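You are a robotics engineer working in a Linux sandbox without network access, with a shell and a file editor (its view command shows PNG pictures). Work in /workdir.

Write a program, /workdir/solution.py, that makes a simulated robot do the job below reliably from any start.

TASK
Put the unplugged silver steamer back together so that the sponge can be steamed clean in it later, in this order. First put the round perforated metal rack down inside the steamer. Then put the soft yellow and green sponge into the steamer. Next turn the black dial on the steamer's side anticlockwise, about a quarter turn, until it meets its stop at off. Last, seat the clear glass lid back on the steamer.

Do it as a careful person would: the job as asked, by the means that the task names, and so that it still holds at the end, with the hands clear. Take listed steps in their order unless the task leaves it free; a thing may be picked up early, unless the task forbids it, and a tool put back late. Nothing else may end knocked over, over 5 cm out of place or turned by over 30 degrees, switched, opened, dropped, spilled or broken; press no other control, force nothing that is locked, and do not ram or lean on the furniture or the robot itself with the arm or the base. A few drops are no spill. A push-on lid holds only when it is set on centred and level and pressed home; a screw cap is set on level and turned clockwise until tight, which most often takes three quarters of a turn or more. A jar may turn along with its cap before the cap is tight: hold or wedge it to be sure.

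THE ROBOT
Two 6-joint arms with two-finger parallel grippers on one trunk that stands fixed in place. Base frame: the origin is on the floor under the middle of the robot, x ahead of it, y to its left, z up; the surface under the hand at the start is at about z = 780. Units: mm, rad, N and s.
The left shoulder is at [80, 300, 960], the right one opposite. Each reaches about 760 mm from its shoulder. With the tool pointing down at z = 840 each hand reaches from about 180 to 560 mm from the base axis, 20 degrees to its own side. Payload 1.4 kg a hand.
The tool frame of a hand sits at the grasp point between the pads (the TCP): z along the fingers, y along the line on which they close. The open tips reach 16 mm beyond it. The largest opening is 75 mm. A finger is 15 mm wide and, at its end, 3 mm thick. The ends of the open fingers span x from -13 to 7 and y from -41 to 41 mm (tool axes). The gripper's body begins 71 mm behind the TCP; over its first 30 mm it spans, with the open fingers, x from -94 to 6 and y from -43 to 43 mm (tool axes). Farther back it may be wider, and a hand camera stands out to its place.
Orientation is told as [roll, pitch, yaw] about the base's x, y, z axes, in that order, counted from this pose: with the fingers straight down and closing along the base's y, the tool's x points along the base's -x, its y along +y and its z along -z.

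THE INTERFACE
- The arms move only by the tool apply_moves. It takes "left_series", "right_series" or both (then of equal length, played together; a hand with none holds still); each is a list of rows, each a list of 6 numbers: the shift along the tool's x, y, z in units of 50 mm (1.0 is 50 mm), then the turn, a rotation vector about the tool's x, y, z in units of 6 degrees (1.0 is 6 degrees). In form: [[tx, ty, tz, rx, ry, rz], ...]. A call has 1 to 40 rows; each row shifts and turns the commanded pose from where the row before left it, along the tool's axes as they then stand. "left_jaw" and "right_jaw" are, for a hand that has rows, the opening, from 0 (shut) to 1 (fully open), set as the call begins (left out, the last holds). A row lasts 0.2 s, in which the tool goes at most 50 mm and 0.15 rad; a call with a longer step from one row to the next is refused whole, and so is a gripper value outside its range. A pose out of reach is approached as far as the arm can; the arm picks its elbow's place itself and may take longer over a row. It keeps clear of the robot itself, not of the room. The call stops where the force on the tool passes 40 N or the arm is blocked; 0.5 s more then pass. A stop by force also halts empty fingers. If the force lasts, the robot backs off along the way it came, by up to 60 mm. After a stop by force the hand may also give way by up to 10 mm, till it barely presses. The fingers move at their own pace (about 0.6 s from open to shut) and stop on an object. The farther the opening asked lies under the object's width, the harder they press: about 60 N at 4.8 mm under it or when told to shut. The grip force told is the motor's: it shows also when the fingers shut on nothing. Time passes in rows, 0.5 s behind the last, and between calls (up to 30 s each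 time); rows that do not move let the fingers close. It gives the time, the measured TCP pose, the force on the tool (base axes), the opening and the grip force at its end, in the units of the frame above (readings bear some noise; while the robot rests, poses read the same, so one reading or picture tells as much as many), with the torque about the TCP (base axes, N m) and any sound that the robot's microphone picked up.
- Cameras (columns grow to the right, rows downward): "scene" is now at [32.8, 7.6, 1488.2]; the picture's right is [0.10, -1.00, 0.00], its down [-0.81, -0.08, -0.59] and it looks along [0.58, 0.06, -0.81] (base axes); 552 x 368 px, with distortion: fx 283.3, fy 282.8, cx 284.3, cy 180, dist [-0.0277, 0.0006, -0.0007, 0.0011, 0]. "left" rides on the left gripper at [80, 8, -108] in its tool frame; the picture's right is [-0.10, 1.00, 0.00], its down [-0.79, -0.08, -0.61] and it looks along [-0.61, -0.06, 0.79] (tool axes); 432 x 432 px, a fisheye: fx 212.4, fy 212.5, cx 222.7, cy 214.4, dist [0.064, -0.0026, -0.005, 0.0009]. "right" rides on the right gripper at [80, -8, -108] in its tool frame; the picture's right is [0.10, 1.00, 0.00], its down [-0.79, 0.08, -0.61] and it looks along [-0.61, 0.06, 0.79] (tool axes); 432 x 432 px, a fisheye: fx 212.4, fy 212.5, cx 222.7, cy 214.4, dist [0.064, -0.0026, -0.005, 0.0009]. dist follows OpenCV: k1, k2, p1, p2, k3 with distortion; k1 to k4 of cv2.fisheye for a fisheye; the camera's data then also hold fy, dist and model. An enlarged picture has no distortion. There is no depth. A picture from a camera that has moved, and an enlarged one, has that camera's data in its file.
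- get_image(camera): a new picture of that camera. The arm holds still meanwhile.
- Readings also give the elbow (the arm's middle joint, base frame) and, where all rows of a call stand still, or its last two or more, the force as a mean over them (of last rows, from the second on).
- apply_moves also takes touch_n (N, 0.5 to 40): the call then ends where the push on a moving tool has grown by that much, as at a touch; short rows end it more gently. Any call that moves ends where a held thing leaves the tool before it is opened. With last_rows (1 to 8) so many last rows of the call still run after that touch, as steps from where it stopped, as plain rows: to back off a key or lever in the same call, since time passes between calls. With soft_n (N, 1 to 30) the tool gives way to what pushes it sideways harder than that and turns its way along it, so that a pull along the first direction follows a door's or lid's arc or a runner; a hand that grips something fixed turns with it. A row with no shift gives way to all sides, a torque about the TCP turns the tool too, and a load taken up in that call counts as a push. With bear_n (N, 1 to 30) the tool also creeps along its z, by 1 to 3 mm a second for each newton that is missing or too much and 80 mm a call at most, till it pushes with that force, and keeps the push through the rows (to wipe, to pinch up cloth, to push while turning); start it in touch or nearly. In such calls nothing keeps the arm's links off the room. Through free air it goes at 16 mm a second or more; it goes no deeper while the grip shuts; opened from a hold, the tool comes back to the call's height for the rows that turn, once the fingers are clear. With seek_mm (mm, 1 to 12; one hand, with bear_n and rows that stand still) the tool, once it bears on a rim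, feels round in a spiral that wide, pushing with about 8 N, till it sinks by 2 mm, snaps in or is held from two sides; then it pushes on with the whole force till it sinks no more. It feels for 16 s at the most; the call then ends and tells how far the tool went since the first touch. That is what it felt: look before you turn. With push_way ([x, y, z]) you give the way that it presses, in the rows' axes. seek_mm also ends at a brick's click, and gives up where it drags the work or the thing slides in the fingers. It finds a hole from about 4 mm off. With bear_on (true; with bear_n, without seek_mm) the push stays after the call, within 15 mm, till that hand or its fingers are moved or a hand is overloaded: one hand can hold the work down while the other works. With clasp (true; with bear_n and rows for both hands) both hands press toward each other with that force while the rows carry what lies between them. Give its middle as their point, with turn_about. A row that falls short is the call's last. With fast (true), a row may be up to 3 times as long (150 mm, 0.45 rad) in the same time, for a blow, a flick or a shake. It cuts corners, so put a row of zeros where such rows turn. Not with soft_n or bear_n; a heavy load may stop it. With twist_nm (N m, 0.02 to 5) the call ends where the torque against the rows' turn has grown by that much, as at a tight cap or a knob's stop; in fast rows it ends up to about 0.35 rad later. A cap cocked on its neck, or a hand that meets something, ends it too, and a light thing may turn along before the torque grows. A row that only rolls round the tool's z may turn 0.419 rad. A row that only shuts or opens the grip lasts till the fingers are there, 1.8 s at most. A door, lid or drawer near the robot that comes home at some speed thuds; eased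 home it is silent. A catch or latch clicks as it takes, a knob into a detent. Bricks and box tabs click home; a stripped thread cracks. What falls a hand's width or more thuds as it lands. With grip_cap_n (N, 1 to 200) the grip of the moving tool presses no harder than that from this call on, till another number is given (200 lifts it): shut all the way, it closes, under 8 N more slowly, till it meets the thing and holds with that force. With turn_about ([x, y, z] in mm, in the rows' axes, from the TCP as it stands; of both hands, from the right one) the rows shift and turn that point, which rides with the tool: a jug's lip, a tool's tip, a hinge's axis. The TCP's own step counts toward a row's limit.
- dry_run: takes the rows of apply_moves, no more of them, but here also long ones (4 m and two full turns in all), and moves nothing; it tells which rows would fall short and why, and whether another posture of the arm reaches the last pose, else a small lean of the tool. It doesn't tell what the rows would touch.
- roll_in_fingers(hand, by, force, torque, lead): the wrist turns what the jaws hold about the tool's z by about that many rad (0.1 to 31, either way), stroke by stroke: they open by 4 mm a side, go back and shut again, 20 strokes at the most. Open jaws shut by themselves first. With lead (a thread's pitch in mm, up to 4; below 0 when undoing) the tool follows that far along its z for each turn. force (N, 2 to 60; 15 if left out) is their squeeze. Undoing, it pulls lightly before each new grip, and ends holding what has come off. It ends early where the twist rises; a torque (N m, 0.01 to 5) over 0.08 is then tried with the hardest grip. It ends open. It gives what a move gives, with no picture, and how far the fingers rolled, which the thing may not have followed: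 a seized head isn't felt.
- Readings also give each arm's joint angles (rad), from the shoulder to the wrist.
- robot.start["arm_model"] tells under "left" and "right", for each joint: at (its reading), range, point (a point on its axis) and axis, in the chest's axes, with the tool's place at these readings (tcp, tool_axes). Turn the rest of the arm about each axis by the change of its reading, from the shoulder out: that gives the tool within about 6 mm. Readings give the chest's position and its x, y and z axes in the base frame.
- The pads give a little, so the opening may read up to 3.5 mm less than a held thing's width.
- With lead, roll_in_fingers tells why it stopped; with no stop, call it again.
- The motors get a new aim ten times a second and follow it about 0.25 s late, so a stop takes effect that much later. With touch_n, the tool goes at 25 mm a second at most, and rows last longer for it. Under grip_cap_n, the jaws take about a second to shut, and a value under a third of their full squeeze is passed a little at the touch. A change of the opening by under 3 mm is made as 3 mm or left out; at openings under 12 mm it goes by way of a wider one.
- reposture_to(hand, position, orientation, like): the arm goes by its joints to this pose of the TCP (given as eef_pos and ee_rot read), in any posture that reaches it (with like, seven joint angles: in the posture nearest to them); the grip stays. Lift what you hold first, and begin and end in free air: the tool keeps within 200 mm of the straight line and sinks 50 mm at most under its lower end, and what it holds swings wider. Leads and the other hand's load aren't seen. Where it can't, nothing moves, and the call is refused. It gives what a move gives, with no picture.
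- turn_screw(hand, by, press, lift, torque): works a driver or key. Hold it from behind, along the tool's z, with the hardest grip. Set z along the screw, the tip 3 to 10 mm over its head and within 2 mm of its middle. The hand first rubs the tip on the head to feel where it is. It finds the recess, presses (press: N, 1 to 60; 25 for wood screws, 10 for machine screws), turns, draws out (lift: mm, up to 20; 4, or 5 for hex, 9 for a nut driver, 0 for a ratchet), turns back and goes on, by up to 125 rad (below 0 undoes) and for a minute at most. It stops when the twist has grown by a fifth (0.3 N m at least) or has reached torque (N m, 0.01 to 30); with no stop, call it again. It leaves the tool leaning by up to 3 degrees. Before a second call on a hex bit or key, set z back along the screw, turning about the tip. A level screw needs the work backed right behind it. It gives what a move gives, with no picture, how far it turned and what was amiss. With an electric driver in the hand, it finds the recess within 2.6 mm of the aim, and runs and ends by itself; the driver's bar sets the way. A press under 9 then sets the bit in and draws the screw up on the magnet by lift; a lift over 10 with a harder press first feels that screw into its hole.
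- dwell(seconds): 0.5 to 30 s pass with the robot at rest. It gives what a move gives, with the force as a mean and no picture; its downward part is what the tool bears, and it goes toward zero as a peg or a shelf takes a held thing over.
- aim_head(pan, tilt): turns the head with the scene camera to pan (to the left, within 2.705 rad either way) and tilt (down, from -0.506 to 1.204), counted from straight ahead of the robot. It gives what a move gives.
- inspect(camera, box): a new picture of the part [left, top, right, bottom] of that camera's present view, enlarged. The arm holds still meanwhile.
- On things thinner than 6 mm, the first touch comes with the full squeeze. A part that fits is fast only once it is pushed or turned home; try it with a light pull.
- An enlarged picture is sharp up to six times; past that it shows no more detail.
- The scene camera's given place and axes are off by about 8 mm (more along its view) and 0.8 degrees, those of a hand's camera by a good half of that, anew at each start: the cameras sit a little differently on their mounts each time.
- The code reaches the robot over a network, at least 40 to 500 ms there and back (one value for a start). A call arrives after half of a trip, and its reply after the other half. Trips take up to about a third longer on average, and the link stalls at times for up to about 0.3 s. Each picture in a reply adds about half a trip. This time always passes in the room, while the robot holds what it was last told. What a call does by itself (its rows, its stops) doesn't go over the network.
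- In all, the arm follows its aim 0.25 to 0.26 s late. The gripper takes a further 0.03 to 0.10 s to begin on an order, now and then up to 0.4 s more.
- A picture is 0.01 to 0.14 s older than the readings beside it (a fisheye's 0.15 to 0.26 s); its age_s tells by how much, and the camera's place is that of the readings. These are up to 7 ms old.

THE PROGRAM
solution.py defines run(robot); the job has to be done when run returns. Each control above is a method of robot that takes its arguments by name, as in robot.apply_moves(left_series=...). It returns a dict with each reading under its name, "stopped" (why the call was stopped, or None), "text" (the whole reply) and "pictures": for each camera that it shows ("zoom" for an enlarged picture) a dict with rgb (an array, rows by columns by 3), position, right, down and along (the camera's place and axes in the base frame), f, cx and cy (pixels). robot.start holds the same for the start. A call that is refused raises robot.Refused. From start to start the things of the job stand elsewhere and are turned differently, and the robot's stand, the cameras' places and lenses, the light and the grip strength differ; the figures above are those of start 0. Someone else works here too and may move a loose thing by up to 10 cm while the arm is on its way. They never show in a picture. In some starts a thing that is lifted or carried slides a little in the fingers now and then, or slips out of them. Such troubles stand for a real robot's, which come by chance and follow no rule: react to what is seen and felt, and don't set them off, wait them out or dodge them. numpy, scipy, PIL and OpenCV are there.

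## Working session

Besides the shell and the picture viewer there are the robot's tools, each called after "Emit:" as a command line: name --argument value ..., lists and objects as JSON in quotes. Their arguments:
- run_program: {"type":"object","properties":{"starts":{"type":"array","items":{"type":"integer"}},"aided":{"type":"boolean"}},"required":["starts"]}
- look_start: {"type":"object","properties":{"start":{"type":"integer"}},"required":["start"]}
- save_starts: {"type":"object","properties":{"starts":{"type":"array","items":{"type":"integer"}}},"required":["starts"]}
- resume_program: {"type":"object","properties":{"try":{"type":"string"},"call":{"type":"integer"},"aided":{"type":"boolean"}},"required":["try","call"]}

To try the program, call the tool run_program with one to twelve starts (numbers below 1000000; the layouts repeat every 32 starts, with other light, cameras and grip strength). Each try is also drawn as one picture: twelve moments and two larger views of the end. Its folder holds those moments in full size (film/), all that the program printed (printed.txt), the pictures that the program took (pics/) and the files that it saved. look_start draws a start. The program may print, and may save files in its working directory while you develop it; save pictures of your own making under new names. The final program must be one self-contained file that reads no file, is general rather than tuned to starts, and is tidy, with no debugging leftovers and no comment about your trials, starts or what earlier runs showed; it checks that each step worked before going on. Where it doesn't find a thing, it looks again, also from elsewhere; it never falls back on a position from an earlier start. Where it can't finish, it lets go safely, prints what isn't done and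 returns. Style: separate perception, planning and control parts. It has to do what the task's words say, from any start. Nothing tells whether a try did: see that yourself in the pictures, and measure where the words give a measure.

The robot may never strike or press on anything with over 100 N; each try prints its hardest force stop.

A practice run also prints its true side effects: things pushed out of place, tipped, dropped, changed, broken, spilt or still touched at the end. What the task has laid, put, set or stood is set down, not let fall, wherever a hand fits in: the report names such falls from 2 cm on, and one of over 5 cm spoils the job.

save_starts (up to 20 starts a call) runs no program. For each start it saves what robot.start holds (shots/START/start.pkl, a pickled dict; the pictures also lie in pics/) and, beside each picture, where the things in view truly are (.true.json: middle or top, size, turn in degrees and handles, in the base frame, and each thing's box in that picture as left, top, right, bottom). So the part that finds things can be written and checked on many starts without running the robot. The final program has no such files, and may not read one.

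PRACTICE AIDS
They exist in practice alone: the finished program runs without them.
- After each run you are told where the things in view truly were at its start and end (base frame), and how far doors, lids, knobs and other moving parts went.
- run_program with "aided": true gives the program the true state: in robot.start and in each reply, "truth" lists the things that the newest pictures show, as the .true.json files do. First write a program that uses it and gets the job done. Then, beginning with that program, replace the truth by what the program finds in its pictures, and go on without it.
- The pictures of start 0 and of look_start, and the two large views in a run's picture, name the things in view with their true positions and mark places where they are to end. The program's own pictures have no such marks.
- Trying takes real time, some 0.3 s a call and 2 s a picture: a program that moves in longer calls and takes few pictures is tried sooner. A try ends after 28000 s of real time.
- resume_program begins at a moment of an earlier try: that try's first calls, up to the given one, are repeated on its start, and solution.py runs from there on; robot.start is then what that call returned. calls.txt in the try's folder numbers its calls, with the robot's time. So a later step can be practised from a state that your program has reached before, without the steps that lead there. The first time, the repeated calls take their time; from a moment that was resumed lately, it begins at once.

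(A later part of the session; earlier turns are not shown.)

```bash
cd /workdir; cat src/e_job.py
```

```text
# ---------------------------------------------------------------- the job

class Job:
    """The steps of the job. Each looks how things stand and does what is missing, so it can be taken up again."""

    def __init__(self, robot):
        self.link = Link(robot)
        self.hands = Hand(self.link, 'left'), Hand(self.link, 'right')
        self.eyes, self.things, self.steamer_home = Eyes(self.link), {}, None

    # ------------------------------------------------------------ shared moves

    def planner(self, hand, opening=None, without=None, margin=0.0):
        opening = hand.read('opening') if opening is None else opening
        return Planner(hand.arm, self.things, opening, hand.load, without, margin)

    def go(self, hand, q, jaw=None):
        """Moves through free air to a posture."""
        if hand.load is None:
            hand.sag = np.zeros(6)
        route = self.planner(hand, max(jaw or 0, hand.read('opening'))).route(hand.goal, q)
        hand.follow(route, 40.0 if hand.load is None else 25.0, jaw)

    def rest(self, hand):
        hand.leave()
        hand.synchronise()
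        hand.arm.forget_bias()
        home = plan_rest(hand.arm)
        if norm(hand.goal - home) > 0.01:
            self.go(hand, home)

    def note(self, name, T):
        before = axis(self.things[name], 0) if name in self.things else [-1, -0.4, 0]
        self.things[name] = upright(T, RESTING_Z[name])
        if name == 'steamer':
            self.things[name] = self.things[name] @ spin(math.pi * (axis(T, 0) @ before < 0))
            self.things['dial'] = self.things[name] @ DIAL

    def find(self, name):
        """Looks for a thing on the table; returns its frame, or None."""
        T = self.eyes.find(name)
        if T is not None:
            self.note(name, T)
            return self.things[name]
        if name == 'steamer':
            raise Trouble('the steamer is not to be seen')
        self.things.pop(name, None)
        return None

    def recheck(self, name):
        """Makes sure that nobody has moved a thing while the arm came near."""
        T = self.eyes.shifted(name, self.things[name])
        if T is not None:
            self.note(name, T)
            raise Trouble(f'the {name} has been moved')

    def check_steamer(self, hand):
        """Sets the arm's bias by the steamer's rim."""
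        self.eyes.sight(hand, 'steamer', self.things['steamer'])

    def take(self, hand, name, hold):
        """Notes a thing as the hand's load, if the fingers have closed on it."""
        if not hand.holds(name):
            raise Trouble(f'the fingers missed the {name}')
        hand.load, hand.source = (name, hold), (self.things.pop(name), hand.goal, hand.way_back)
        hand.way_back = []

    def lift(self, hand):
        """Raises the load straight up; the command learns its weight on the way."""
        for part in (45, 35):
            hand.follow(hand.line(Z * part), 15.0)
            hand.trim()
        if not hand.holds(hand.load[0]):
            raise Trouble(f'the {hand.load[0]} has slipped out of the fingers')

    def weigh(self, hand, reach, lean, depth, turned=False):
        """Measures the load with the scene camera and returns its frame. What the arm's bias can't explain has slid."""
        name, hold = hand.load
        T = self.eyes.measure(f'held {name}', hand.tool() @ hold, reach, lean, depth, turned)
        if T is None:
            raise Trouble(f'the {name} is not to be seen in the fingers')
        shift = hand.arm.bias_shift + origin(T - hand.tool() @ hold)
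        hand.arm.bias_shift = unit(shift) * min(norm(shift), 20)
        hand.load = name, np.linalg.inv(hand.tool()) @ T
        return T

    def nearest_hand(self, name):
        return min(self.hands, key=lambda hand: hand.arm.reach(self.things[name]))

    def put_back(self, hand):
        """Sets the load down just as it was taken up."""
        name, (thing, grasp, way_back) = hand.load[0], hand.source
        hand.leave()
        hand.synchronise()
        hand.settle(6.0, 1)
        path = Planner(hand.arm, {}, 15).line(grasp, Z * 80)[0][::-1] + [grasp]
        self.go(hand, path[0])
        hand.settle(4.0, 2)
        hand.enter(path[1:], 10.0)
        hand.sag = np.zeros(6)
        hand.follow([grasp], 6.0)
        self.things[name], hand.way_back = thing, way_back

    def plan_way_in(self, plan, hand, opening, before=None):
        path, misfit = plan(self.planner(hand, opening), None if before is None else before[-1])
        if misfit > OUT_OF_REACH:
            raise Trouble(f'the {hand.name} hand does not reach into the steamer')
        return path

    def prepare(self):
        """Swings the arms out of the view, calibrates the cameras and finds the things."""
        for hand in self.hands:
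            self.eyes.calibrate(hand, self.link.robot.start['pictures'][hand.name])
        for hand in self.hands:
            hand.follow(self.planner(hand).line(hand.goal, Z * 90)[0])
            self.rest(hand)
        rack = self.eyes.find('rack')
        if rack is not None:
            self.eyes.level_by(rack)
        for name in ('sponge', 'lid'):
            self.find(name)

    def recover(self):
        """Brings both hands clear of the work; what they still hold goes back to where it was taken from."""
        for hand in self.hands:
            if hand.load is not None and hand.holds(hand.load[0]):
                self.put_back(hand)
            if hand.unclasp is not None:
                hand.let_go(hand.unclasp)
            self.rest(hand)

    def clear_away(self):
        self.recover()
        self.return_steamer()

    # ------------------------------------------------------------ the steamer

    def draw_steamer_near(self):
        """Carries the steamer nearer if it stands too far off for the hands to reach down into it."""
        arms = [hand.arm for hand in self.hands]
        steamer = self.find('steamer')
        if max(arm.reach(steamer) for arm in arms) > DEEP_REACH:
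            target = plan_steamer_place(arms, self.things)
            if apart(target, steamer) > 15:
                self.carry_steamer(target)

    def return_steamer(self):
        """Carries the steamer back to where it stood."""
        def is_home(steamer):
            return apart(steamer, self.steamer_home) < 36 and norm(turn_between(steamer, self.steamer_home)) < rad(15)

        if self.steamer_home is not None and not is_home(self.find('steamer')):
            self.carry_steamer(self.steamer_home)
            if not is_home(self.things['steamer']):
                raise Trouble('the steamer is not back in its place')

    def between_hands(self):
        return np.mean([origin(hand.tool()) for hand in self.hands], 0)

    def shift_both(self, shift, turn=0.0, pace=8.0):
        """Moves both hands as one, turning them about the point between them."""
        middle = self.between_hands()
        paths = {hand: hand.line(shift + np.cross(Z * turn, origin(hand.tool()) - middle), turn) for hand in self.hands}
        self.link.play({hand: hand.rows_along(path, pace) for hand, path in paths.items()})

    def grasp_rim(self, target):
        """Takes the steamer by both sides of its rim, so that the hands can bring it to a frame."""
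        steamer = self.things['steamer']
        far = max(steamer, target, key=lambda T: origin(T)[0])
        bearing = np.mean([hand.arm.bearing(origin(far)) for hand in self.hands])

        def approach(hand, seeds):
            way = heading(bearing + hand.arm.side * math.pi / 2)
            return plan_rim_approach(self.planner(hand, 52, 'steamer'), steamer, far, way, seeds)

        for hand in self.hands:
            self.go(hand, approach(hand, hand.arm.seeds(origin(steamer), 6, 0.0, 0.4))[0], jaw=52)
            self.check_steamer(hand)
        self.recheck('steamer')
        for hand in self.hands:
            path = approach(hand, hand.goal)
            hand.enter(path[:-2], 20.0)
            hand.settle(4.0, 2)
            hand.unclasp = 52
            hand.enter(path[-2:], 10.0)
            hand.settle(4.0, 2)
        for hand in self.hands:
            hand.grip(200)
            if not hand.holds('steamer'):
                raise Trouble("the fingers missed the steamer's rim")

    def carry_steamer(self, target):
        """Carries the steamer to a frame with both hands, just clear of the table."""
        self.grasp_rim(target)
        start, grasp = self.things['steamer'], self.between_hands()
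        if self.steamer_home is None:
            self.steamer_home = start
        shift, turn = origin(target - start), wrap(turn_between(start, target)[2], math.pi)
        stages = math.ceil(max(norm(shift), 200 * abs(turn), 1) / 30)
        for hand in self.hands:
            hand.goal = hand.posture()
            hand.bear(4.0)
        try:
            for stage in [(Z * 16, 0.0)] + [(shift / stages, turn / stages)] * stages:
                self.shift_both(*stage)
                self.bear_steamer()
            self.shift_both((shift + grasp - self.between_hands()) * [1, 1, 0])
        finally:
            self.note('steamer', moved(start, self.between_hands() - grasp))
            self.release_rim()
        self.find('steamer')

    def bear_steamer(self):
        """Shares the steamer's weight out so that both hands are at their height."""
        for _ in range(4):
            if not all(hand.holds('steamer') for hand in self.hands):
                raise Trouble("the steamer's rim has slipped out of the fingers")
            before = np.array([hand.burden for hand in self.hands])
            for hand in self.hands:
                hand.bear(hand.burden, hand.lag()[0][2])
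            if np.abs(before - [hand.burden for hand in self.hands]).max() < 0.5:
                return
            self.shift_both(0 * Z)

    def release_rim(self):
        """Sets the steamer down and draws both hands clear of it."""
        for hand in self.hands:
            hand.sag = np.zeros(6)
        self.shift_both(-16 * Z, pace=5.0)
        for hand in self.hands:
            hand.goal = hand.posture()
            hand.way_back = hand.line(Z * 35 - 70 * axis(hand.tool(), 2))
        self.shift_both(0 * Z, pace=5.0)
        for hand in self.hands:
            hand.let_go(52)
            hand.leave()
        for hand in self.hands:
            self.rest(hand)

    # ------------------------------------------------------------ the rack

    def put_rack(self):
        self.draw_steamer_near()
        if self.find('rack') is not None:
            hand = self.nearest_hand('rack')
            self.pick_rack(hand)
            self.lower_rack(hand)
        self.level_rack()

    def stand_off_rack(self, hand, rack):
        """Brings the open fingers before the plate's edge; returns the rack's frame by the nearest leg, and the hold."""
        planner = self.planner(hand, 40, 'rack')
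        rack, hold, grasp = plan_rack_grasp(planner, rack)
        ready = plan_rack_approach(planner, rack, hold, grasp)[0]
        self.go(hand, self.planner(hand, 40).line(ready, Z * 70)[0][-1], jaw=40)
        self.recheck('rack')
        self.eyes.sight(hand, 'rack', rack)
        hand.enter(plan_rack_approach(planner, rack, hold, hand.goal)[:1], 20.0)
        hand.settle()
        return rack, hold

    def pick_rack(self, hand):
        rack = self.things['rack']
        for _ in range(2):
            rack, hold = self.stand_off_rack(hand, rack)
            view, other = self.eyes.hand_view(hand, origin(rack) - Z * 25, 75), rack @ spin(math.pi / 3)
            if legs_shown(view, rack) >= legs_shown(view, other):
                break
            rack = other
            hand.leave()
        else:
            raise Trouble("the rack's legs are not to be made out")
        self.recheck('rack')
        planner = self.planner(hand, 40, 'rack')
        hand.unclasp = 40
        hand.enter(plan_rack_approach(planner, rack, hold, hand.goal)[1:])
        hand.settle()
        dip = -axis(hand.tool(), 2)[2]
        hand.follow(planner.line(hand.goal, Z * (2 + 70 * dip))[0], 3.0, jaw=0, grip_cap_n=200)
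        hand.grip(200)
        self.take(hand, 'rack', hold)
        self.lift(hand)

    def lower_rack(self, hand):
        hand.arm.forget_bias()
        path = self.plan_way_in(plan_rack_entry, hand, 3)
        self.go(hand, path[0])
        self.recheck('steamer')
        for reach in (30.0, 10.0):
            hand.settle(4.0)
            self.weigh(hand, reach, 0.15, reach, turned=True)
            path = self.plan_way_in(plan_rack_entry, hand, 3, path)
            hand.follow(path[:1], 15.0)
        hand.lower(path[1:], 12.0)
        hand.trim()
        hand.follow(self.planner(hand, without='steamer').line(hand.goal, -Z * 8)[0], 6.0)
        hand.let_go(14)
        hand.set_jaw(28)
        hand.leave(12.0)
        self.rest(hand)

    def look_inside(self, hand):
        """Looks into the steamer from above; returns the view, placed by the rim."""
        rim = origin(self.things['steamer'])
        self.go(hand, plan_look(self.planner(hand, 0, margin=25.0), rim - Z * 70, rim + Z * 190), jaw=0)
        self.check_steamer(hand)
        return self.eyes.hand_view(hand, rim - Z * 90, 125)

    def find_rack_inside(self, hand, before=None):
        """The rack's frame in the steamer, its x along the leg that stands highest."""
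        T, support = rack_inside(self.look_inside(hand), self.things['steamer'])
        if support < 0.3:
            raise Trouble('the rack is not to be seen in the steamer')
        frames = T @ turns_about_z(2 * math.pi, 6)
        if before is not None and tilt(T) < rad(35):
            frames = frames[np.argmax(axis(frames, 0) @ axis(before, 0))] @ turns_about_z(2 * math.pi, 3)
        return frames[np.argmax(axis(frames, 0)[:, 2])]

    def level_rack(self):
        """Presses the leaning rack down onto its feet with the shut fingers."""
        hand, other = self.hands
        rack = self.find_rack_inside(hand)
        for attempt in range(4):
            if tilt(rack) < rad(6):
                break
            path, short = plan_rack_press(self.planner(hand, 0), rack)
            if short > 3 and plan_rack_press(self.planner(other, 0), rack)[1] < short - 8:
                self.rest(hand)
                hand, other, rack = other, hand, self.find_rack_inside(other, rack)
                path = plan_rack_press(self.planner(hand, 0), rack)[0]
            self.go(hand, path[0], jaw=0)
            with contextlib.suppress(Trouble):
                self.check_steamer(hand)
                path = plan_rack_press(self.planner(hand, 0), rack)[0]
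            hand.enter(path[:5], 20.0)
            hand.trim()
            hand.enter(path[5:], 8.0)
            for _ in range(1 + attempt):
                hand.trim()
                hand.follow(hand.line(-Z * 3, stiffness=10.0), 6.0)
            hand.sag = np.zeros(6)
            hand.leave()
            rack = self.find_rack_inside(hand, rack)
        self.rest(hand)
        if tilt(rack) >= rad(6):
            print(f'Not done: the rack still leans by {math.degrees(tilt(rack)):.0f} degrees in the steamer.')

    # ------------------------------------------------------------ the sponge

    def put_sponge(self):
        self.draw_steamer_near()
        steamer = self.things['steamer']
        hand = min(self.hands, key=lambda hand: hand.arm.reach(steamer))
        if self.find('sponge') is not None:
            hand = self.nearest_hand('sponge')
            bias = self.bias_over_steamer(hand)
            self.pick_sponge(hand)
            hand.arm.bias_shift, hand.arm.bias_turn = bias
            self.lower_sponge(hand)
        inside = sponge_inside(self.look_inside(hand), steamer)
        self.rest(hand)
        if inside < 0.3:
            raise Trouble('the sponge is not to be seen in the steamer')

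    def bias_over_steamer(self, hand):
        """The arm's bias where it will take the sponge in; measured beforehand, since the sponge hides the rim."""
        rim, load = origin(self.things['steamer']), ('sponge', sponge_hold(rad(88)))
        hover = plan_sponge_entry(Planner(hand.arm, self.things, 68, load))[0][0]
        eye = rim + Z * 200 - 130 * heading(hand.arm.bearing(rim))
        self.go(hand, plan_look(self.planner(hand, 75, margin=25.0), rim - Z * 30, eye, hover), jaw=75)
        self.check_steamer(hand)
        return hand.arm.bias_shift, hand.arm.bias_turn

    def pick_sponge(self, hand):
        sponge, choices = self.things['sponge'], []
        for hold in (sponge_hold(rad(dip)) for dip in (70, 82, 94)):
            cost = 2 * plan_sponge_entry(Planner(hand.arm, {'steamer': self.things['steamer']}, 68, ('sponge', hold)))[1]
            choices += [(end, hold, cost) for end in sponge @ turns_about_z(2 * math.pi, 2)]
        choices.sort(key=lambda choice: choice[2])
        goals = [(pose_goal(end @ np.linalg.inv(hold)), cost) for end, hold, cost in choices]
        planner = self.planner(hand, 75, 'sponge')
        index, _, ready = plan_grasp(planner, goals, hand.arm.seeds(origin(sponge), 8), 0, 80)
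        sponge, hold, _ = choices[index]

        def above(*lifts):
            return planner.track([pose_goal(moved(sponge @ np.linalg.inv(hold), Z * lift)) for lift in lifts], hand.goal)[0]

        self.go(hand, ready, jaw=75)
        self.recheck('sponge')
        self.eyes.sight(hand, 'sponge', sponge)
        hand.enter(above(60, 38), 20.0)
        hand.settle()
        self.eyes.sight(hand, 'sponge', sponge, 15.0)
        hand.follow(above(33), 10.0)
        hand.settle()
        hand.unclasp = 75
        hand.enter(above(15, 0), 10.0)
        hand.settle(3.0, 1)
        hand.grip(15)
        self.take(hand, 'sponge', hold)
        self.lift(hand)

    def lower_sponge(self, hand):
        path = self.plan_way_in(plan_sponge_entry, hand, 68)
        self.go(hand, path[0])
        self.recheck('steamer')
        hand.settle(4.0)
        T, support = SHAPES['sponge'].measure(self.eyes.hand_view(hand), hand.tool() @ hand.load[1], 15.0, 0.25, 8.0)
        if support > 0.35:
            hand.load = 'sponge', np.linalg.inv(hand.tool()) @ T
        path = self.plan_way_in(plan_sponge_entry, hand, 68, path)
        hand.follow(path[:1], 15.0)
        hand.lower(path[1:], 15.0)
        hand.trim()
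        hand.follow(hand.line(-Z * 9, stiffness=20.0), 6.0)
        hand.let_go(68)
        hand.leave(15.0)

    # ------------------------------------------------------------ the dial

    def read_dial(self, hand):
        """Looks at the dial from the front; returns the turn of its pointer."""
        dial = self.things['dial']
        eye = origin(dial) + axis(dial, 2) * 190 + Z * 70
        self.go(hand, plan_look(self.planner(hand, 27, margin=20.0), origin(dial), eye), jaw=27)
        turn, support = dial_turn(self.eyes.hand_view(hand, origin(dial), 75), dial)
        if support < 0.4:
            if axis(dial, 2)[0] > -0.5:
                self.things['steamer'] = self.things['steamer'] @ spin(math.pi)
            raise Trouble(f'the {hand.name} hand does not see the dial on this side')
        return max(turn, 0.0)

    def turn_dial(self):
        self.find('steamer')
        hand = min(self.hands, key=lambda hand: plan_dial(self.planner(hand, 27, 'dial'), self.things['dial'], 0.0)[2])
        for slack in (4, 4, 12, 12):
            turn = self.read_dial(hand)
            if turn > DIAL_OFF - rad(slack):
                return self.rest(hand)
            self.twist(hand, turn)
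        raise Trouble('the dial does not go to its stop')

    def twist(self, hand, turn):
        """Takes the dial by its bar, which stands at a turn, and turns it against the stop."""
        dial, planner = self.things['dial'], self.planner(hand, 27, 'dial')
        away = axis(dial, 2) * 15 + Z * 35
        self.go(hand, planner.line(plan_dial(planner, dial, turn)[0][0], away)[0][-1])
        self.recheck('steamer')
        for stage, reach in enumerate((35.0, 10.0)):
            self.eyes.sight(hand, 'dial', dial @ spin(turn), reach)
            entry, turning, _ = plan_dial(planner, dial, turn)
            hand.enter(entry[stage:stage + 1])
            hand.settle()
        hand.unclasp = 27
        hand.enter(entry[2:], 8.0)
        hand.settle(2.5, 1)
        hand.grip(30)
        if not hand.holds('dial'):
            raise Trouble("the fingers missed the dial's bar")
        with contextlib.suppress(Trouble):
            hand.follow(turning[1:], 15.0)
            hand.follow(turning[-2:-1], 15.0)
        hand.way_back = planner.line(hand.goal, axis(dial, 2) * 30 + Z * 8)[0]
        hand.way_back += planner.line(hand.way_back[-1], away)[0]
        hand.let_go(27)
        hand.leave(15.0)

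    # ------------------------------------------------------------ the lid

    def seat(self):
        return moved(self.things['steamer'], -Z * LID_SKIRT)

    def is_seated(self, lid):
        return tilt(lid) < rad(1.1) and origin(lid - self.seat())[2] < 5

    def find_lid_on_steamer(self):
        self.eyes.survey(self.eyes.GAZES[0])
        lid = self.eyes.measure('lid', self.seat(), lean=0.08, turned=True)
        if lid is None:
            raise Trouble('the lid is not to be seen')
        self.things['lid'] = lid
        return lid

    def put_lid(self):
        on_table = self.find('lid') is not None
        if on_table:
            self.find('steamer')
        elif self.is_seated(self.find_lid_on_steamer()):
            return
        self.seat_lid(self.nearest_hand('lid'), on_table)
        if not self.is_seated(self.find_lid_on_steamer()):
            raise Trouble('the lid is not down on its seat')

    def seat_lid(self, hand, on_table):
        lid = self.things['lid']
        carry = on_table or tilt(lid) > rad(8)
        self.grasp_lid(hand, 200 if carry else 15)
        if carry:
            self.lift(hand)
            lid = self.lower_lid(hand)
        self.slide_lid_home(hand, lid)

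    def grasp_lid(self, hand, force):
        lid, goals = self.things['lid'], []
        for dip in np.radians([25, 32, 39, 46, 53]):
            hold = np.linalg.inv(frame(Z * KNOB_HEIGHT, tool_axes(0.0, dip)))
            misfit = plan_lid_hover(Planner(hand.arm, {'steamer': self.things['steamer']}, 45), hold)[1]
            goals.append((knob_goal(lid, dip), 2 * misfit + 10 * abs(dip - rad(36))))
        planner = self.planner(hand, 70, 'lid')
        index, _, ready = plan_grasp(planner, goals, hand.arm.seeds(origin(lid), 8, 0.0, 0.5), 55, 20)

        def approach():
            grasp = planner.posture(goals[index][0], hand.goal, near=hand.goal)[0]
            return planner.line(grasp, Z * 10 - 45 * axis(hand.arm.tool(grasp), 2))[0][::-1] + [grasp]

        self.go(hand, ready, jaw=70)
        self.recheck('lid')
        facing = lid @ spin(azimuth(axis(np.linalg.inv(lid) @ hand.tool(), 2)))
        self.eyes.sight(hand, 'knob', facing)
        hand.enter(approach()[:1])
        hand.settle()
        self.eyes.sight(hand, 'knob', facing, 12.0)
        hand.unclasp = 70
        hand.enter(approach())
        hand.settle()
        hand.grip(force)
        self.take(hand, 'lid', np.linalg.inv(hand.tool()) @ lid)

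    def lower_lid(self, hand):
        """Carries the lid over the steamer and lets it down till the rim bears it; returns its frame."""
        hand.arm.forget_bias()
        hover = plan_lid_hover(self.planner(hand), hand.load[1])[0]
        hand.follow(hand.line(Z * origin(hand.arm.tool(hover) - hand.tool())[2]), 25.0)
        hand.settle(6.0, 1)
        self.go(hand, hover)
        self.recheck('steamer')
        free, home = Planner(hand.arm, {}, 45), origin(self.seat()) - X * LID_OVERSHOOT

        def bring_to(point, pace=6.0):
            q = free.posture(held(hand.load[1], level_goal(point)), hand.goal, near=hand.goal)[0]
            if tilt(hand.arm.tool(q) @ hand.load[1]) > rad(9):
                raise Trouble('the hand cannot hold the lid level over the steamer')
            hand.enter([q], pace)

        for lift, reach, lean, depth in ((45, 28.0, 0.14, 22.0), (18, 12.0, 0.1, 25.0), (12, 8.0, 0.06, 4.0)):
            hand.settle(5.0, 2)
            self.weigh(hand, reach, lean, depth, turned=lift > 40)
            bring_to(home + Z * lift, max(6.0, lift / 4))
        hand.settle(2.0, 2)
        bring_to(home - Z * 2)
        hand.sag = np.zeros(6)
        hand.follow(hand.line(-Z * 6), 6.0)
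        hand.grip(15)
        return moved(self.seat(), turn=Z * turn_between(self.seat(), hand.tool() @ hand.load[1])[2])

    def slide_lid_home(self, hand, lid):
        """A lid whose skirt rides on the rim leans; it is drawn toward its low side till it drops in, and let go."""
        hand.load, hand.unclasp, self.things['lid'] = None, 70, self.seat()
        drawn = 0.0
        while drawn < 16 + apart(self.things['lid'], self.seat()):
            hand.way_back = hand.line(Z * 25 - 60 * axis(hand.tool(), 2))
            lid = self.eyes.measure('held lid', lid, 8.0, 0.06, 4.0)
            if lid is None or self.is_seated(lid):
                break
            if not drawn:
                self.things['lid'] = lid
            hand.follow(hand.line(4 * unit(axis(lid, 2) * [1, 1, 0])), 3.0)
            drawn += 4
        hand.let_go(70)
        hand.leave(15.0)
        self.rest(hand)


def attempt(step, recover=None, tries=6):
    """Runs a step; after a trouble it recovers and takes the step up again. Returns whether it got done."""
    for number in range(tries):
        try:
            if number and recover:
                recover()
            step()
            return True
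        except Trouble as trouble:
            print(f'{step.__name__}: {trouble}')
    return False


def run(robot):
    job = Job(robot)
    steps = {'find the things': job.prepare, 'put the rack in': job.put_rack, 'put the sponge in': job.put_sponge,
             'put the steamer back': job.return_steamer, 'turn the dial off': job.turn_dial, 'seat the lid': job.put_lid}
    for index, step in enumerate(steps.values()):
        if not attempt(step, job.recover):
            attempt(job.clear_away, tries=3)
            print('Not done:', ', '.join(list(steps)[index:]) + '.')
            return
```

```bash
cd /workdir; cat src/d_hand.py
```

```text
# ---------------------------------------------------------------- control

class Link:
    """The robot together with its newest readings."""

    def __init__(self, robot):
        self.robot, self.readings = robot, dict(robot.start)

    def call(self, control, **arguments):
        try:
            reply = getattr(self.robot, control)(**arguments)
        except self.robot.Refused as refusal:
            raise Trouble(f'the robot refused {control}: {refusal}') from None
        self.readings.update(reply)
        return reply

    def play(self, series, jaw=None, **options):
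        """Plays the rows of one hand, or of both at once."""
        count = max(map(len, series.values()))
        try:
            for i in range(0, count, 40):
                for hand, rows in series.items():
                    options[f'{hand.name}_series'] = np.pad(rows, [(0, count - len(rows)), (0, 0)])[i:i + 40].tolist()
                    if jaw is not None:
                        options[f'{hand.name}_jaw'] = jaw / 75
                reply = self.call('apply_moves', **options)
                if reply['stopped'] or any('out of reach' in key for key in reply):
                    reason = reply['stopped'] or 'out of reach'
                    raise (Blocked if 'blocked' in reason else Trouble)(f'a move fell short: {reason}')
        except Trouble:
            for hand in series:
                hand.restart()
            raise


class Hand:
    """Moves one arm through postures. The soft joints trail their command, so the command leads by sag and drag."""

    FRICTION = np.radians([0.2, 0.5, 0.4, 0.3, 0.3, 0.3])
    MOST_LEAD = 74.0
    GRIPS = {'steamer': (8, 28), 'rack': (0.8, 6), 'sponge': (12, 67), 'dial': (5, 14), 'lid': (34, 50)}

    def __init__(self, link, name):
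        self.link, self.name = link, name
        self.arm = Arm(link.robot.start, name)
        self.load, self.source, self.unclasp = None, None, None
        self.way_back, self.burden = [], 0.0
        self.restart()

    def read(self, key):
        return self.link.readings[f'{self.name}_{key}']

    def reading(self):
        return frame(self.read('eef_pos'), Rotation.from_euler('xyz', self.read('ee_rot')).as_matrix() * [-1, 1, -1])

    def tool(self):
        return self.arm.biased(self.reading())

    def posture(self):
        return np.array(self.read('joint angles'))[Arm.JOINTS]

    def restart(self):
        """Takes up the command from where the arm is, as the robot roughly does after a stop."""
        self.in_step = False
        self.aim, self.sag, self.drag = self.reading(), np.zeros(6), np.zeros(6)
        self.goal = self.command = self.posture()

    def rows_through(self, commands, pace):
        """The rows that take the commanded pose through postures, at up to pace mm a row and easing to a halt."""
        way = np.vstack([self.command, *np.linspace([self.command, *commands[:-1]], commands, 9, axis=1)[:, 1:]])
        tools = self.arm.chain(way)[0]
        turns = np.maximum(norm(turn_between(tools[:-1], tools[1:])), 0.7 * norm(np.diff(way, axis=0)))
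        marks = np.cumsum(np.r_[0, np.maximum(norm(np.diff(origin(tools), axis=0)), max(200, pace / 0.12) * turns)])
        left = [0.0]
        while left[-1] <= marks[-1]:
            left.append(left[-1] + min(pace, 1.5 + 0.35 * left[-1]))
        aims = self.arm.chain(columns(*(np.interp(marks[-1] - left[-2::-1], marks, joint) for joint in way.T)))[0]
        steps = np.linalg.inv([self.aim, *aims[:-1]]) @ aims
        self.aim, self.command = aims[-1], way[-1]
        return columns(origin(steps) / 50, turn_between(np.eye(4), steps) / rad(6))

    def rows_along(self, path, pace):
        """The rows that bring the arm itself through postures."""
        commands = []
        for q in path:
            self.drag, self.goal = np.clip(self.drag + 2 * (q - self.goal), -self.FRICTION, self.FRICTION), q
            commands.append(np.clip(q + self.sag + self.drag, *self.arm.hard_limits))
        return self.rows_through(commands, pace)

    def follow(self, path, pace=40.0, jaw=None, **options):
        """Moves through postures. A heavy load alone can count as a block at the goal; that only drops the lead."""
        sag = self.sag
        try:
            self.link.play({self: self.rows_along(path, pace)}, jaw, **options)
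        except Blocked:
            short = origin(self.arm.tool(path[-1]) - self.tool())
            if self.load is None or norm(short[:2]) > 20 or not -10 < short[2] < 60:
                raise
            self.goal = self.command = path[-1]
            self.aim, self.sag = self.arm.chain(self.goal[None])[0][0], sag

    def line(self, shift, turn=0.0, stiffness=60.0):
        """Postures that shift the tool straight on from its goal, whatever it may touch."""
        return Planner(self.arm, {}, 15).line(self.goal, shift, turn, stiffness)[0]

    def enter(self, path, pace=15.0, **options):
        """Follows a path into a tight place and notes the way back out."""
        self.way_back = [self.goal, *path[:-1]][::-1] + self.way_back
        self.follow(path, pace, **options)

    def lower(self, path, pace):
        """Enters in stages, trimming the lead between them; gives up where the hand is held back."""
        for stage in (path[:2], *np.array_split(path[2:], math.ceil(len(path[2:]) / 3))):
            self.trim()
            self.enter(list(stage), pace)
            if self.lag()[0][2] < -25:
                raise Trouble(f'something is in the way of the {self.name} hand')

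    def leave(self, pace=20.0):
        """Goes back out the way it came; where that falls short, it skips ahead on the way."""
        while self.way_back:
            try:
                self.follow(self.way_back, pace)
                self.way_back = []
            except Trouble:
                gaps = norm(origin(self.arm.chain(np.array(self.way_back))[0] - self.reading()))
                if len(gaps) == 1 and gaps[0] > 25:
                    raise
                self.way_back = self.way_back[min(np.argmin(gaps) + 1, max(len(gaps) - 1, 1)):]

    def synchronise(self):
        """Sets the robot's commanded pose outright, so that it is known exactly again. Needs free air."""
        if not self.in_step:
            goal, sag = self.goal, self.sag
            aim = self.arm.chain((goal + sag)[None])[0][0]
            angles = Rotation.from_matrix(aim[:3, :3] * [-1, 1, -1]).as_euler('xyz')
            with contextlib.suppress(Trouble):
                reply = self.link.call('reposture_to', hand=self.name, position=origin(aim).tolist(),
                                       orientation=angles.tolist(), like=np.insert(goal + sag, 2, 0).tolist())
                self.restart()
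                if not reply['stopped']:
                    self.aim, self.goal, self.sag, self.command, self.in_step = aim, goal, sag, goal + sag, True

    def lag(self):
        """The shift and the turn from where the tool is to where it should be."""
        tool, wanted = self.tool(), self.arm.tool(self.goal)
        return origin(wanted) - origin(tool), turn_between(tool, wanted)

    def spare_lead(self):
        """How much farther the command may lie from the tool before the robot takes the arm for blocked."""
        return self.MOST_LEAD - norm(origin(self.aim - self.tool()))

    def trim(self):
        """Adds to the lead the least change of the joints that makes up for the lag."""
        goal, now = pose_goal(self.arm.chain(self.goal[None])[0][0]), self.posture()
        residuals = goal(self.arm.chain(now + 1e-4 * np.eye(7, 6, -1))[0])
        J = (residuals[1:] - residuals[0]) / 1e-4
        change = -np.linalg.solve(J @ J.T + 60 ** 2 * np.eye(6), J @ goal(self.reading()[None])[0])
        rise = self.lag()[0][2]
        if rise > 0:
            change *= np.clip(self.spare_lead() / rise, 0, 1)
        self.sag = np.clip(self.sag + change, -0.3, 0.3)
        self.drag = np.clip(self.drag + change, -self.FRICTION, self.FRICTION)

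    def bear(self, force, rise=0.0):
        """Leads the command so that the tool bears a weight and rises by so much, as far as the arm allows that lead."""
        self.burden = force + min(rise, self.spare_lead()) / 10
        self.sag = self.arm.give(self.goal, Z * self.burden)

    def settle(self, within=2.5, tries=3):
        for _ in range(tries):
            shift, turn = self.lag()
            if norm(shift) < within and norm(turn) < within / 100:
                break
            self.trim()
            self.follow([self.goal], pace=15.0)

    def set_jaw(self, opening, **options):
        self.link.play({self: np.zeros((3, 6))}, opening, **options)

    def grip(self, force):
        """Shuts the fingers. A first, passing touch of the pads can stop the call; then it is taken up again."""
        goal, sag = self.goal, self.sag
        try:
            self.set_jaw(0, grip_cap_n=force)
        except Trouble:
            self.sag = sag
            self.follow([goal], 8.0)
            self.set_jaw(0, grip_cap_n=force)

    def let_go(self, opening):
        self.load = self.unclasp = None
        self.set_jaw(opening)

    def holds(self, name):
        return self.GRIPS[name][0] < self.read('opening') < self.GRIPS[name][1]


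class Eyes:
    """Takes pictures and finds things in them. The world is the base frame as the levelled scene camera sees it."""

    GAZES = ((0.0, 0.98), (-0.35, 0.9), (0.35, 0.9))
    HALF_SIZE = {'steamer': 150, 'rack': 100, 'held rack': 100, 'sponge': 80, 'lid': 125, 'held lid': 125}
    SCENE_SUPPORT = {'steamer': 0.35, 'rack': 0.5, 'held rack': 0.32, 'sponge': 0.45, 'lid': 0.42, 'held lid': 0.28}
    HAND_SUPPORT = {'steamer': 0.27, 'rack': 0.25, 'sponge': 0.35, 'knob': 0.38, 'dial': 0.3}
    TURN_TRUST = {'steamer': (1, 1, 0.5), 'rack': 1, 'sponge': (0.4, 0.4, 1), 'knob': (1, 1, 0), 'dial': 0.7}

    def __init__(self, link):
        self.link, self.gaze, self.overview = link, None, None
        self.scene_mount, self.correction = np.eye(4), np.eye(4)
        self.hand_mounts = {'left': np.zeros(3), 'right': np.zeros(3)}

    def picture(self, camera, correction, around=None, point=None, half=None):
        """A whole picture; or, given one, its enlarged part that spans half so many mm around a point."""
        if around is None:
            return View(self.link.call('get_image', camera=camera)['pictures'][camera], correction)
        size = np.array(around.brightness.shape[::-1])
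        reach = np.minimum(half * around.pixels_per_mm(point) * size / size[1], size / 2)
        middle = np.clip(around.project(point), reach, size - reach)
        box = [int(value) for value in np.r_[middle - reach, middle + reach]]
        return View(self.link.call('inspect', camera=camera, box=box)['pictures']['zoom'], correction)

    def survey(self, gaze):
        if gaze != self.gaze:
            self.link.call('aim_head', pan=gaze[0], tilt=gaze[1])
        self.gaze, self.overview = gaze, self.picture('scene', np.eye(4))
        camera = self.overview.camera
        self.overview.camera = camera @ self.scene_mount
        self.correction = self.overview.camera @ np.linalg.inv(camera)

    def close_up(self, point, half):
        """An enlarged scene picture; the head is raised for what is high above the table."""
        gaze = (0.0, 0.72) if point[2] > TABLE_Z + RIM_HEIGHT + 15 else self.GAZES[0]
        size = np.array([1.0, 1.0]) if self.overview is None else np.array(self.overview.brightness.shape[::-1])
        margin = half * self.overview.pixels_per_mm(point)
        if gaze != self.gaze and norm(outside(self.overview.project(point), margin, size - margin)) > 0:
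            self.survey(gaze)
        return self.picture('scene', self.correction, self.overview, point, half)

    def measure(self, name, guess, reach=25.0, lean=0.04, depth=14.0, turned=False):
        """A thing's frame near a guess, by the scene camera; None if it does not show there."""
        view = self.close_up(origin(guess), self.HALF_SIZE[name] + reach / 2)
        T, support = SHAPES[name].measure(view, guess, reach, lean, depth, turned)
        return T if support > self.SCENE_SUPPORT[name] else None

    def find(self, name):
        """A thing's frame anywhere on the table, with other gazes if need be; None if it is not there."""
        for gaze in self.GAZES:
            self.survey(gaze)
            for guess in SHAPES[name].candidates(self.overview, RESTING_Z[name]):
                T = self.measure(name, guess, turned=True)
                if T is not None:
                    return T
        return None

    def shifted(self, name, thing):
        """A thing's new frame, if it shows, even partly hidden, a little way off its known place; else None."""
        self.survey(self.GAZES[0])
        span = np.arange(-112, 113, 4.0)
        frames = moved(thing, np.array([[x, y, 0] for x in span for y in span]))
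        best = frames[np.argmax(self.overview.support(frames, SHAPES[name].coarse, 1.3))]
        T = self.measure(name, best, turned=True) if apart(best, thing) > 9 else None
        return T if T is not None and apart(T, thing) > 8 else None

    def level_by(self, rack):
        if tilt(rack) < rad(4):
            camera = self.overview.camera
            self.scene_mount = self.scene_mount @ np.linalg.inv(camera) @ levelling(camera, rack) @ camera
            self.survey(self.gaze)

    def calibrate(self, hand, picture):
        error, support = mount_error(View(picture), hand.reading(), hand.read('opening'))
        if support > 0.3:
            self.hand_mounts[hand.name] = error

    def hand_view(self, hand, point=None, half=None):
        """The hand camera's picture, placed in the world; enlarged around a point if one is given."""
        correction = hand.tool() @ frame(self.hand_mounts[hand.name]) @ np.linalg.inv(hand.reading())
        view = self.picture(hand.name, correction)
        return view if point is None else self.picture(hand.name, correction, view, point, half)

    def sight(self, hand, name, thing, reach=40.0):
        """Sets the arm's bias so that its camera sees a thing where it is known to be."""
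        view = self.hand_view(hand, origin(thing), 40 + reach) if name == 'dial' else self.hand_view(hand)
        seen, support = SHAPES[name].measure(view, thing, reach, 0.08, reach / 2)
        if support < self.HAND_SUPPORT[name]:
            raise Trouble(f'the {hand.name} hand does not see the {name} where it was')
        turn = rotation(turn_between(seen, thing) * self.TURN_TRUST[name])
        hand.arm.set_bias(hand.reading(), frame(origin(thing), turn) @ frame(-origin(seen)) @ hand.tool())
```

```bash
cd /workdir; cat src/a_base.py src/b_see.py
```

```text
"""Puts the steamer together: rack in, sponge in, dial to off, lid on.

Lengths are in mm, angles in rad. A frame is a 4 x 4 pose; most functions also take stacks of them.
The frames of the things:
  steamer  middle of the rim, x out through the dial, z up
  dial     middle of the face that bears the bar, z outward, x to the right and y up as one faces it
  rack     middle of the plate's top, x toward a leg, z up
  sponge   middle, x along its length, z through the green face
  lid      middle of the rim's underside, z through the knob
"""
import contextlib
import math

import cv2
import numpy as np
from scipy.spatial.transform import Rotation

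rad = math.radians
X, Y, Z = np.eye(3)

TABLE_Z = 780.0
TRUNK_FRONT, TRUNK_TOP = 150.0, 900.0
RIM_HEIGHT, RIM_INNER, RIM_OUTER = 240.0, 90.0, 107.0
POT_DEPTH = 185.0
DIAL = np.array([[0, 0, 1, 115.0], [1, 0, 0, 0], [0, 1, 0, -188.0], [0, 0, 0, 1]])
DIAL_OFF = math.pi / 2
RACK_RADIUS, RACK_HEIGHT = 80.0, 60.0
SPONGE_HALF = np.array([45.0, 30.0, 16.0])
LID_RADIUS, LID_SKIRT, KNOB_HEIGHT = 107.0, 6.5, 53.5
RESTING_Z = {'steamer': TABLE_Z + RIM_HEIGHT, 'rack': TABLE_Z + RACK_HEIGHT,
             'sponge': TABLE_Z + SPONGE_HALF[2], 'lid': TABLE_Z}
RADIUS = {'steamer': 135.0, 'rack': RACK_RADIUS, 'sponge': 55.0, 'lid': LID_RADIUS, 'dial': 20.0}
DEEP_REACH = 555.0


class Trouble(Exception):
    """A step could not be done."""


class Blocked(Trouble):
    """The robot ended a move because the tool stayed far from its command."""


# ---------------------------------------------------------------- geometry

def norm(v):
    return np.linalg.norm(v, axis=-1)


def unit(v):
    return np.asarray(v, float) / (norm(v)[..., None] + 1e-12)


def heading(angle):
    return np.stack([np.cos(angle), np.sin(angle), np.zeros_like(angle, float)], -1)


def azimuth(v):
    return np.arctan2(v[..., 1], v[..., 0])


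def wrap(angle, period=2 * math.pi):
    return (angle + period / 2) % period - period / 2


def rotation(vector):
    return Rotation.from_rotvec(np.array(vector, float)).as_matrix()


def frame(position=(0, 0, 0), axes=np.eye(3)):
    T = np.zeros(np.broadcast_shapes(np.shape(position)[:-1], np.shape(axes)[:-2]) + (4, 4))
    T[..., :3, :3], T[..., :3, 3], T[..., 3, 3] = axes, position, 1
    return T


def origin(T):
    return T[..., :3, 3]


def axis(T, index):
    return T[..., :3, index]


def tilt(T):
    return np.arccos(np.clip(T[..., 2, 2], -1, 1))


def place(T, points):
    return points @ np.swapaxes(T[..., :3, :3], -1, -2) + T[..., None, :3, 3]


def apart(A, B):
    """The level distance between two frames."""
    return norm(origin(A - B)[..., :2])


def moved(T, shift=(0, 0, 0), turn=(0, 0, 0)):
    """The frame shifted, and turned about its own origin, both in base axes."""
    return frame(origin(T) + shift, rotation(turn) @ T[..., :3, :3])


def turn_between(A, B):
    return Rotation.from_matrix(B[..., :3, :3] @ np.swapaxes(A[..., :3, :3], -1, -2)).as_rotvec()


def spin(angle):
    return frame(axes=rotation(np.multiply.outer(angle, Z)))


def turns_about_z(period, count):
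    return spin(period * (np.arange(count) - count // 2) / count)


def tool_axes(bearing, dip, roll=0.0):
    """Fingers along a bearing, dipping below level; at roll 0 the hand camera hangs underneath."""
    z = heading(bearing) * math.cos(dip) - Z * math.sin(dip)
    y = heading(bearing + math.pi / 2)
    return np.c_[np.cross(y, z), y, z] @ rotation(Z * roll)


def columns(*parts):
    return np.column_stack(parts)


def outside(value, low, high):
    return value - np.clip(value, low, high)


def search(score, start, spread, rounds=12, count=200):
    """Climbs a batched score by the cross-entropy method; returns the best parameters and their score."""
    random = np.random.default_rng(0)
    mean, scale = np.array(start, float), np.array(spread, float)
    best, shape = mean, np.eye(len(mean))
    for _ in range(rounds):
        steps = random.standard_normal((count, len(mean))) @ np.linalg.cholesky(shape).T
        trials = np.vstack([best, mean, mean + steps * scale])
        values = score(trials)
        order = np.argsort(-values)
        best, value = trials[order[0]], values[order[0]]
        elite = trials[order[:count // 8]]
        offsets = (elite - mean) / np.maximum(scale, 1e-9)
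        shape = 0.3 * shape + 0.7 * offsets.T @ offsets / len(elite) + 1e-9 * np.eye(len(mean))
        mean = elite.mean(0)
    return best, float(value)


# ---------------------------------------------------------------- perception

class View:
    """A picture with its camera, and maps of its edges."""

    def __init__(self, picture, correction=np.eye(4)):
        self.data = picture
        self.camera = correction @ frame(picture['position'], np.c_[picture['right'], picture['down'], picture['along']])
        self.colour = np.asarray(picture['rgb'], np.float32) / 255
        self.brightness = self.colour.mean(2)
        red, green, blue = np.moveaxis(cv2.GaussianBlur(self.colour, (0, 0), 1.0), 2, 0)
        total = red + green + blue + 0.03
        self.spongy = np.clip(np.minimum(green - blue, 2 * green - 1.3 * red) / total, 0, 0.2) * 5
        self.pale = np.minimum(np.minimum(red, green), blue) ** 0.5
        self.edges, self.fields = self.find_edges(), {}

    def project(self, points):
        x, y, z = np.moveaxis((points - origin(self.camera)) @ self.camera[:3, :3], -1, 0)
        lens, k = self.data.get('model'), self.data.get('dist')
        if lens == 'fisheye':
            r = np.hypot(x, y) + 1e-9
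            angle = np.minimum(np.arctan2(r, z), 1.6)
            scale = angle * np.polyval([*k[::-1], 1], angle ** 2) / r
            x, y = x * scale, y * scale
        else:
            x, y = x / np.maximum(z, 1), y / np.maximum(z, 1)
            if k is not None:
                r2 = np.minimum(x * x + y * y, 4)
                scale = np.polyval([k[4], k[1], k[0], 1], r2) + 2 * (k[2] * y + k[3] * x)
                x, y = x * scale + k[3] * r2, y * scale + k[2] * r2
        f = self.data['f']
        return np.stack([self.data['cx'] + f * x, self.data['cy'] + self.data.get('fy', f) * y], -1).astype(np.float32)

    def sample(self, image, points):
        pixels = self.project(points)
        return cv2.remap(image, pixels[..., 0], pixels[..., 1], cv2.INTER_LINEAR)

    def contrast(self, image, frames, inside, around):
        """For each frame: how much higher an image reads at some of its points than at others."""
        return self.sample(image, place(frames, inside)).mean(-1) - self.sample(image, place(frames, around)).mean(-1)

    def pixels_per_mm(self, point):
        return self.data['f'] / norm(point - origin(self.camera))

    def find_edges(self):
        """Thin edges, each as the doubled angle of its normal, weighted by how far it stands out of the grain."""
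        image = cv2.GaussianBlur(np.sqrt(self.colour + 0.01), (0, 0), 0.9)
        gx, gy = cv2.Sobel(image, -1, 1, 0) / 8, cv2.Sobel(image, -1, 0, 1) / 8
        doubled = ((gx + 1j * gy) ** 2).mean(2)
        strength = np.sqrt(np.abs(doubled))
        gradient = np.sqrt(doubled) * 3e4
        thin = cv2.Canny(gradient.real.astype(np.int16), gradient.imag.astype(np.int16), 1, 1, L2gradient=True) > 0
        grain = 3 * np.median(strength[self.brightness > 0.02]) + 0.002
        doubled *= thin / (strength ** 2 + grain ** 2)
        return np.dstack([doubled.real, doubled.imag]).astype(np.float32)

    def on_edges(self, pixels, normals, blur):
        """About 1 where the picture has an edge through a pixel and square to its normal, about 0 elsewhere."""
        if blur not in self.fields:
            near, around = (cv2.GaussianBlur(self.edges, (0, 0), width) for width in (blur, 3 * blur + 3))
            self.fields[blur] = (near - around) * (3.4 * blur)
        field = cv2.remap(self.fields[blur], pixels[..., 0], pixels[..., 1], cv2.INTER_LINEAR)
        x, y = np.moveaxis(normals, -1, 0)
        return np.clip(field[..., 0] * (x * x - y * y) + field[..., 1] * 2 * x * y, -0.3, 1)

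    def trace(self, frames, outline):
        """For each frame and each stroke of an outline: its pixel, its normal in the picture, whether it shows."""
        start, end = (self.project(place(frames, outline[:, i])) for i in (0, 1))
        eye = ((origin(self.camera) - origin(frames))[:, None] @ frames[:, :3, :3])[:, 0]
        shows = eye @ outline[:, 2].T >= (outline[:, 0] * outline[:, 2]).sum(1)
        return start, (unit(end - start)[..., ::-1] * [1, -1]).astype(np.float32), shows

    def support(self, frames, outline, blur):
        """For each frame: the share of the outline's visible strokes that lie on edges."""
        pixels, normals, shows = self.trace(frames, outline)
        return (self.on_edges(pixels, normals, blur) * shows).sum(-1) / np.maximum(shows.sum(-1), 1)


def strokes(points, directions):
    """An outline: short strokes along the edges of a thing, each as its two ends and the side it is seen from."""
    return np.stack([points, points + 0.5 * unit(directions), 0 * points], 1)


def seen_from(side, outline):
    return np.stack(np.broadcast_arrays(outline[:, 0], outline[:, 1], side), 1)


def seen_from_inside(outline):
    return seen_from(-unit(outline[:, 0] * [1, 1, 0]), outline)


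def ring(radius, height=0.0, count=72, centre=(0, 0, 0), phase=0.0, bulge=0.0):
    """A ring about z; it may bulge toward four corners, as the rims of the steamer and of its lid do."""
    def at(angles):
        return heading(angles) * (radius - bulge * np.cos(4 * angles))[:, None] + Z * height + centre
    angles = np.arange(count) * 2 * math.pi / count + phase
    return strokes(at(angles), at(angles + 0.01) - at(angles - 0.01))


def segment(a, b, count=8):
    return strokes(np.linspace(a, b, count), np.subtract(b, a))


def rectangle(half_x, half_y, centre, rounding=0.0, count=8):
    x, y = X * half_x, Y * half_y
    sides = [(y * side, x - X * rounding) for side in (-1, 1)] + [(x * side, y - Y * rounding) for side in (-1, 1)]
    return np.vstack([segment(centre + middle - half, centre + middle + half, count) for middle, half in sides])


def disc(radius, height=0.0, count=40):
    """Points spread evenly over a disc."""
    index = np.arange(count)
    return heading(index * 2.4) * radius * np.sqrt((index[:, None] + 0.5) / count) + Z * height


def peaks(view, frames, scores, spacing, count):
    """The best frames that lie at least so many pixels from each other."""
    pixels, scores, best = view.project(origin(frames)), scores.copy(), []
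    for _ in range(count):
        index = np.argmax(scores)
        best.append(frames[index])
        scores[norm(pixels - pixels[index]) < spacing] = -np.inf
    return best


def fit(view, outline, guess, reach, depth, turn, cue=None, blurs=(4.0, 2.8, 2.0, 1.3), count=500):
    """Draws an outline onto the picture's edges from many starts at once; returns the best frame and its support.

    The starts lie around the guess: within reach across the line of sight, depth along it, turn about its own axes.
    """
    sight = unit(origin(guess) - origin(view.camera))
    across = unit(np.cross(sight, axis(view.camera, 1)))
    shifts = np.array([across * reach, np.cross(sight, across) * reach, sight * depth])

    def frames(x):
        return moved(guess, x[..., :3] @ shifts, (x[..., 3:] * turn) @ guess[:3, :3].T)

    points = place(guess, outline[:, 0])[:, None]
    lens = view.project(points + np.eye(3)) - view.project(points)
    x = np.random.default_rng(0).uniform(-1, 1, (count, 6))
    for blur in blurs:
        for _ in range(4):
            T = frames(x)
            pixels, normals, shows = view.trace(T, outline)
            behind, ahead = (np.maximum(view.on_edges(pixels + side * blur * normals, normals, blur), 0) * shows
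                             for side in (-0.5, 0.5))
            way = normals[..., :1] * lens[..., 0] + normals[..., 1:] * lens[..., 1]
            lever = place(T, outline[:, 0]) - origin(T)[:, None]
            J = np.dstack([way @ shifts.T, np.cross(lever, way) @ guess[:3, :3] * turn])
            stiffness = (J.transpose(0, 2, 1) * (ahead + behind)[:, None] / 2) @ J + 6 * np.eye(6)
            pull = (blur * (ahead - behind)[:, None] @ J)[:, 0] - 3 * x
            x = np.clip(x + np.linalg.solve(stiffness, pull[..., None])[..., 0], -2, 2)
        scores = view.support(frames(x), outline, blur) - 0.004 * norm(x) ** 2
        x = x[np.argsort(-scores if cue is None else -scores - cue(view, frames(x)))[:len(x) // 3 + 4]]
    return frames(x[0]), float(view.support(frames(x[:1]), outline, blurs[-1])[0])
```

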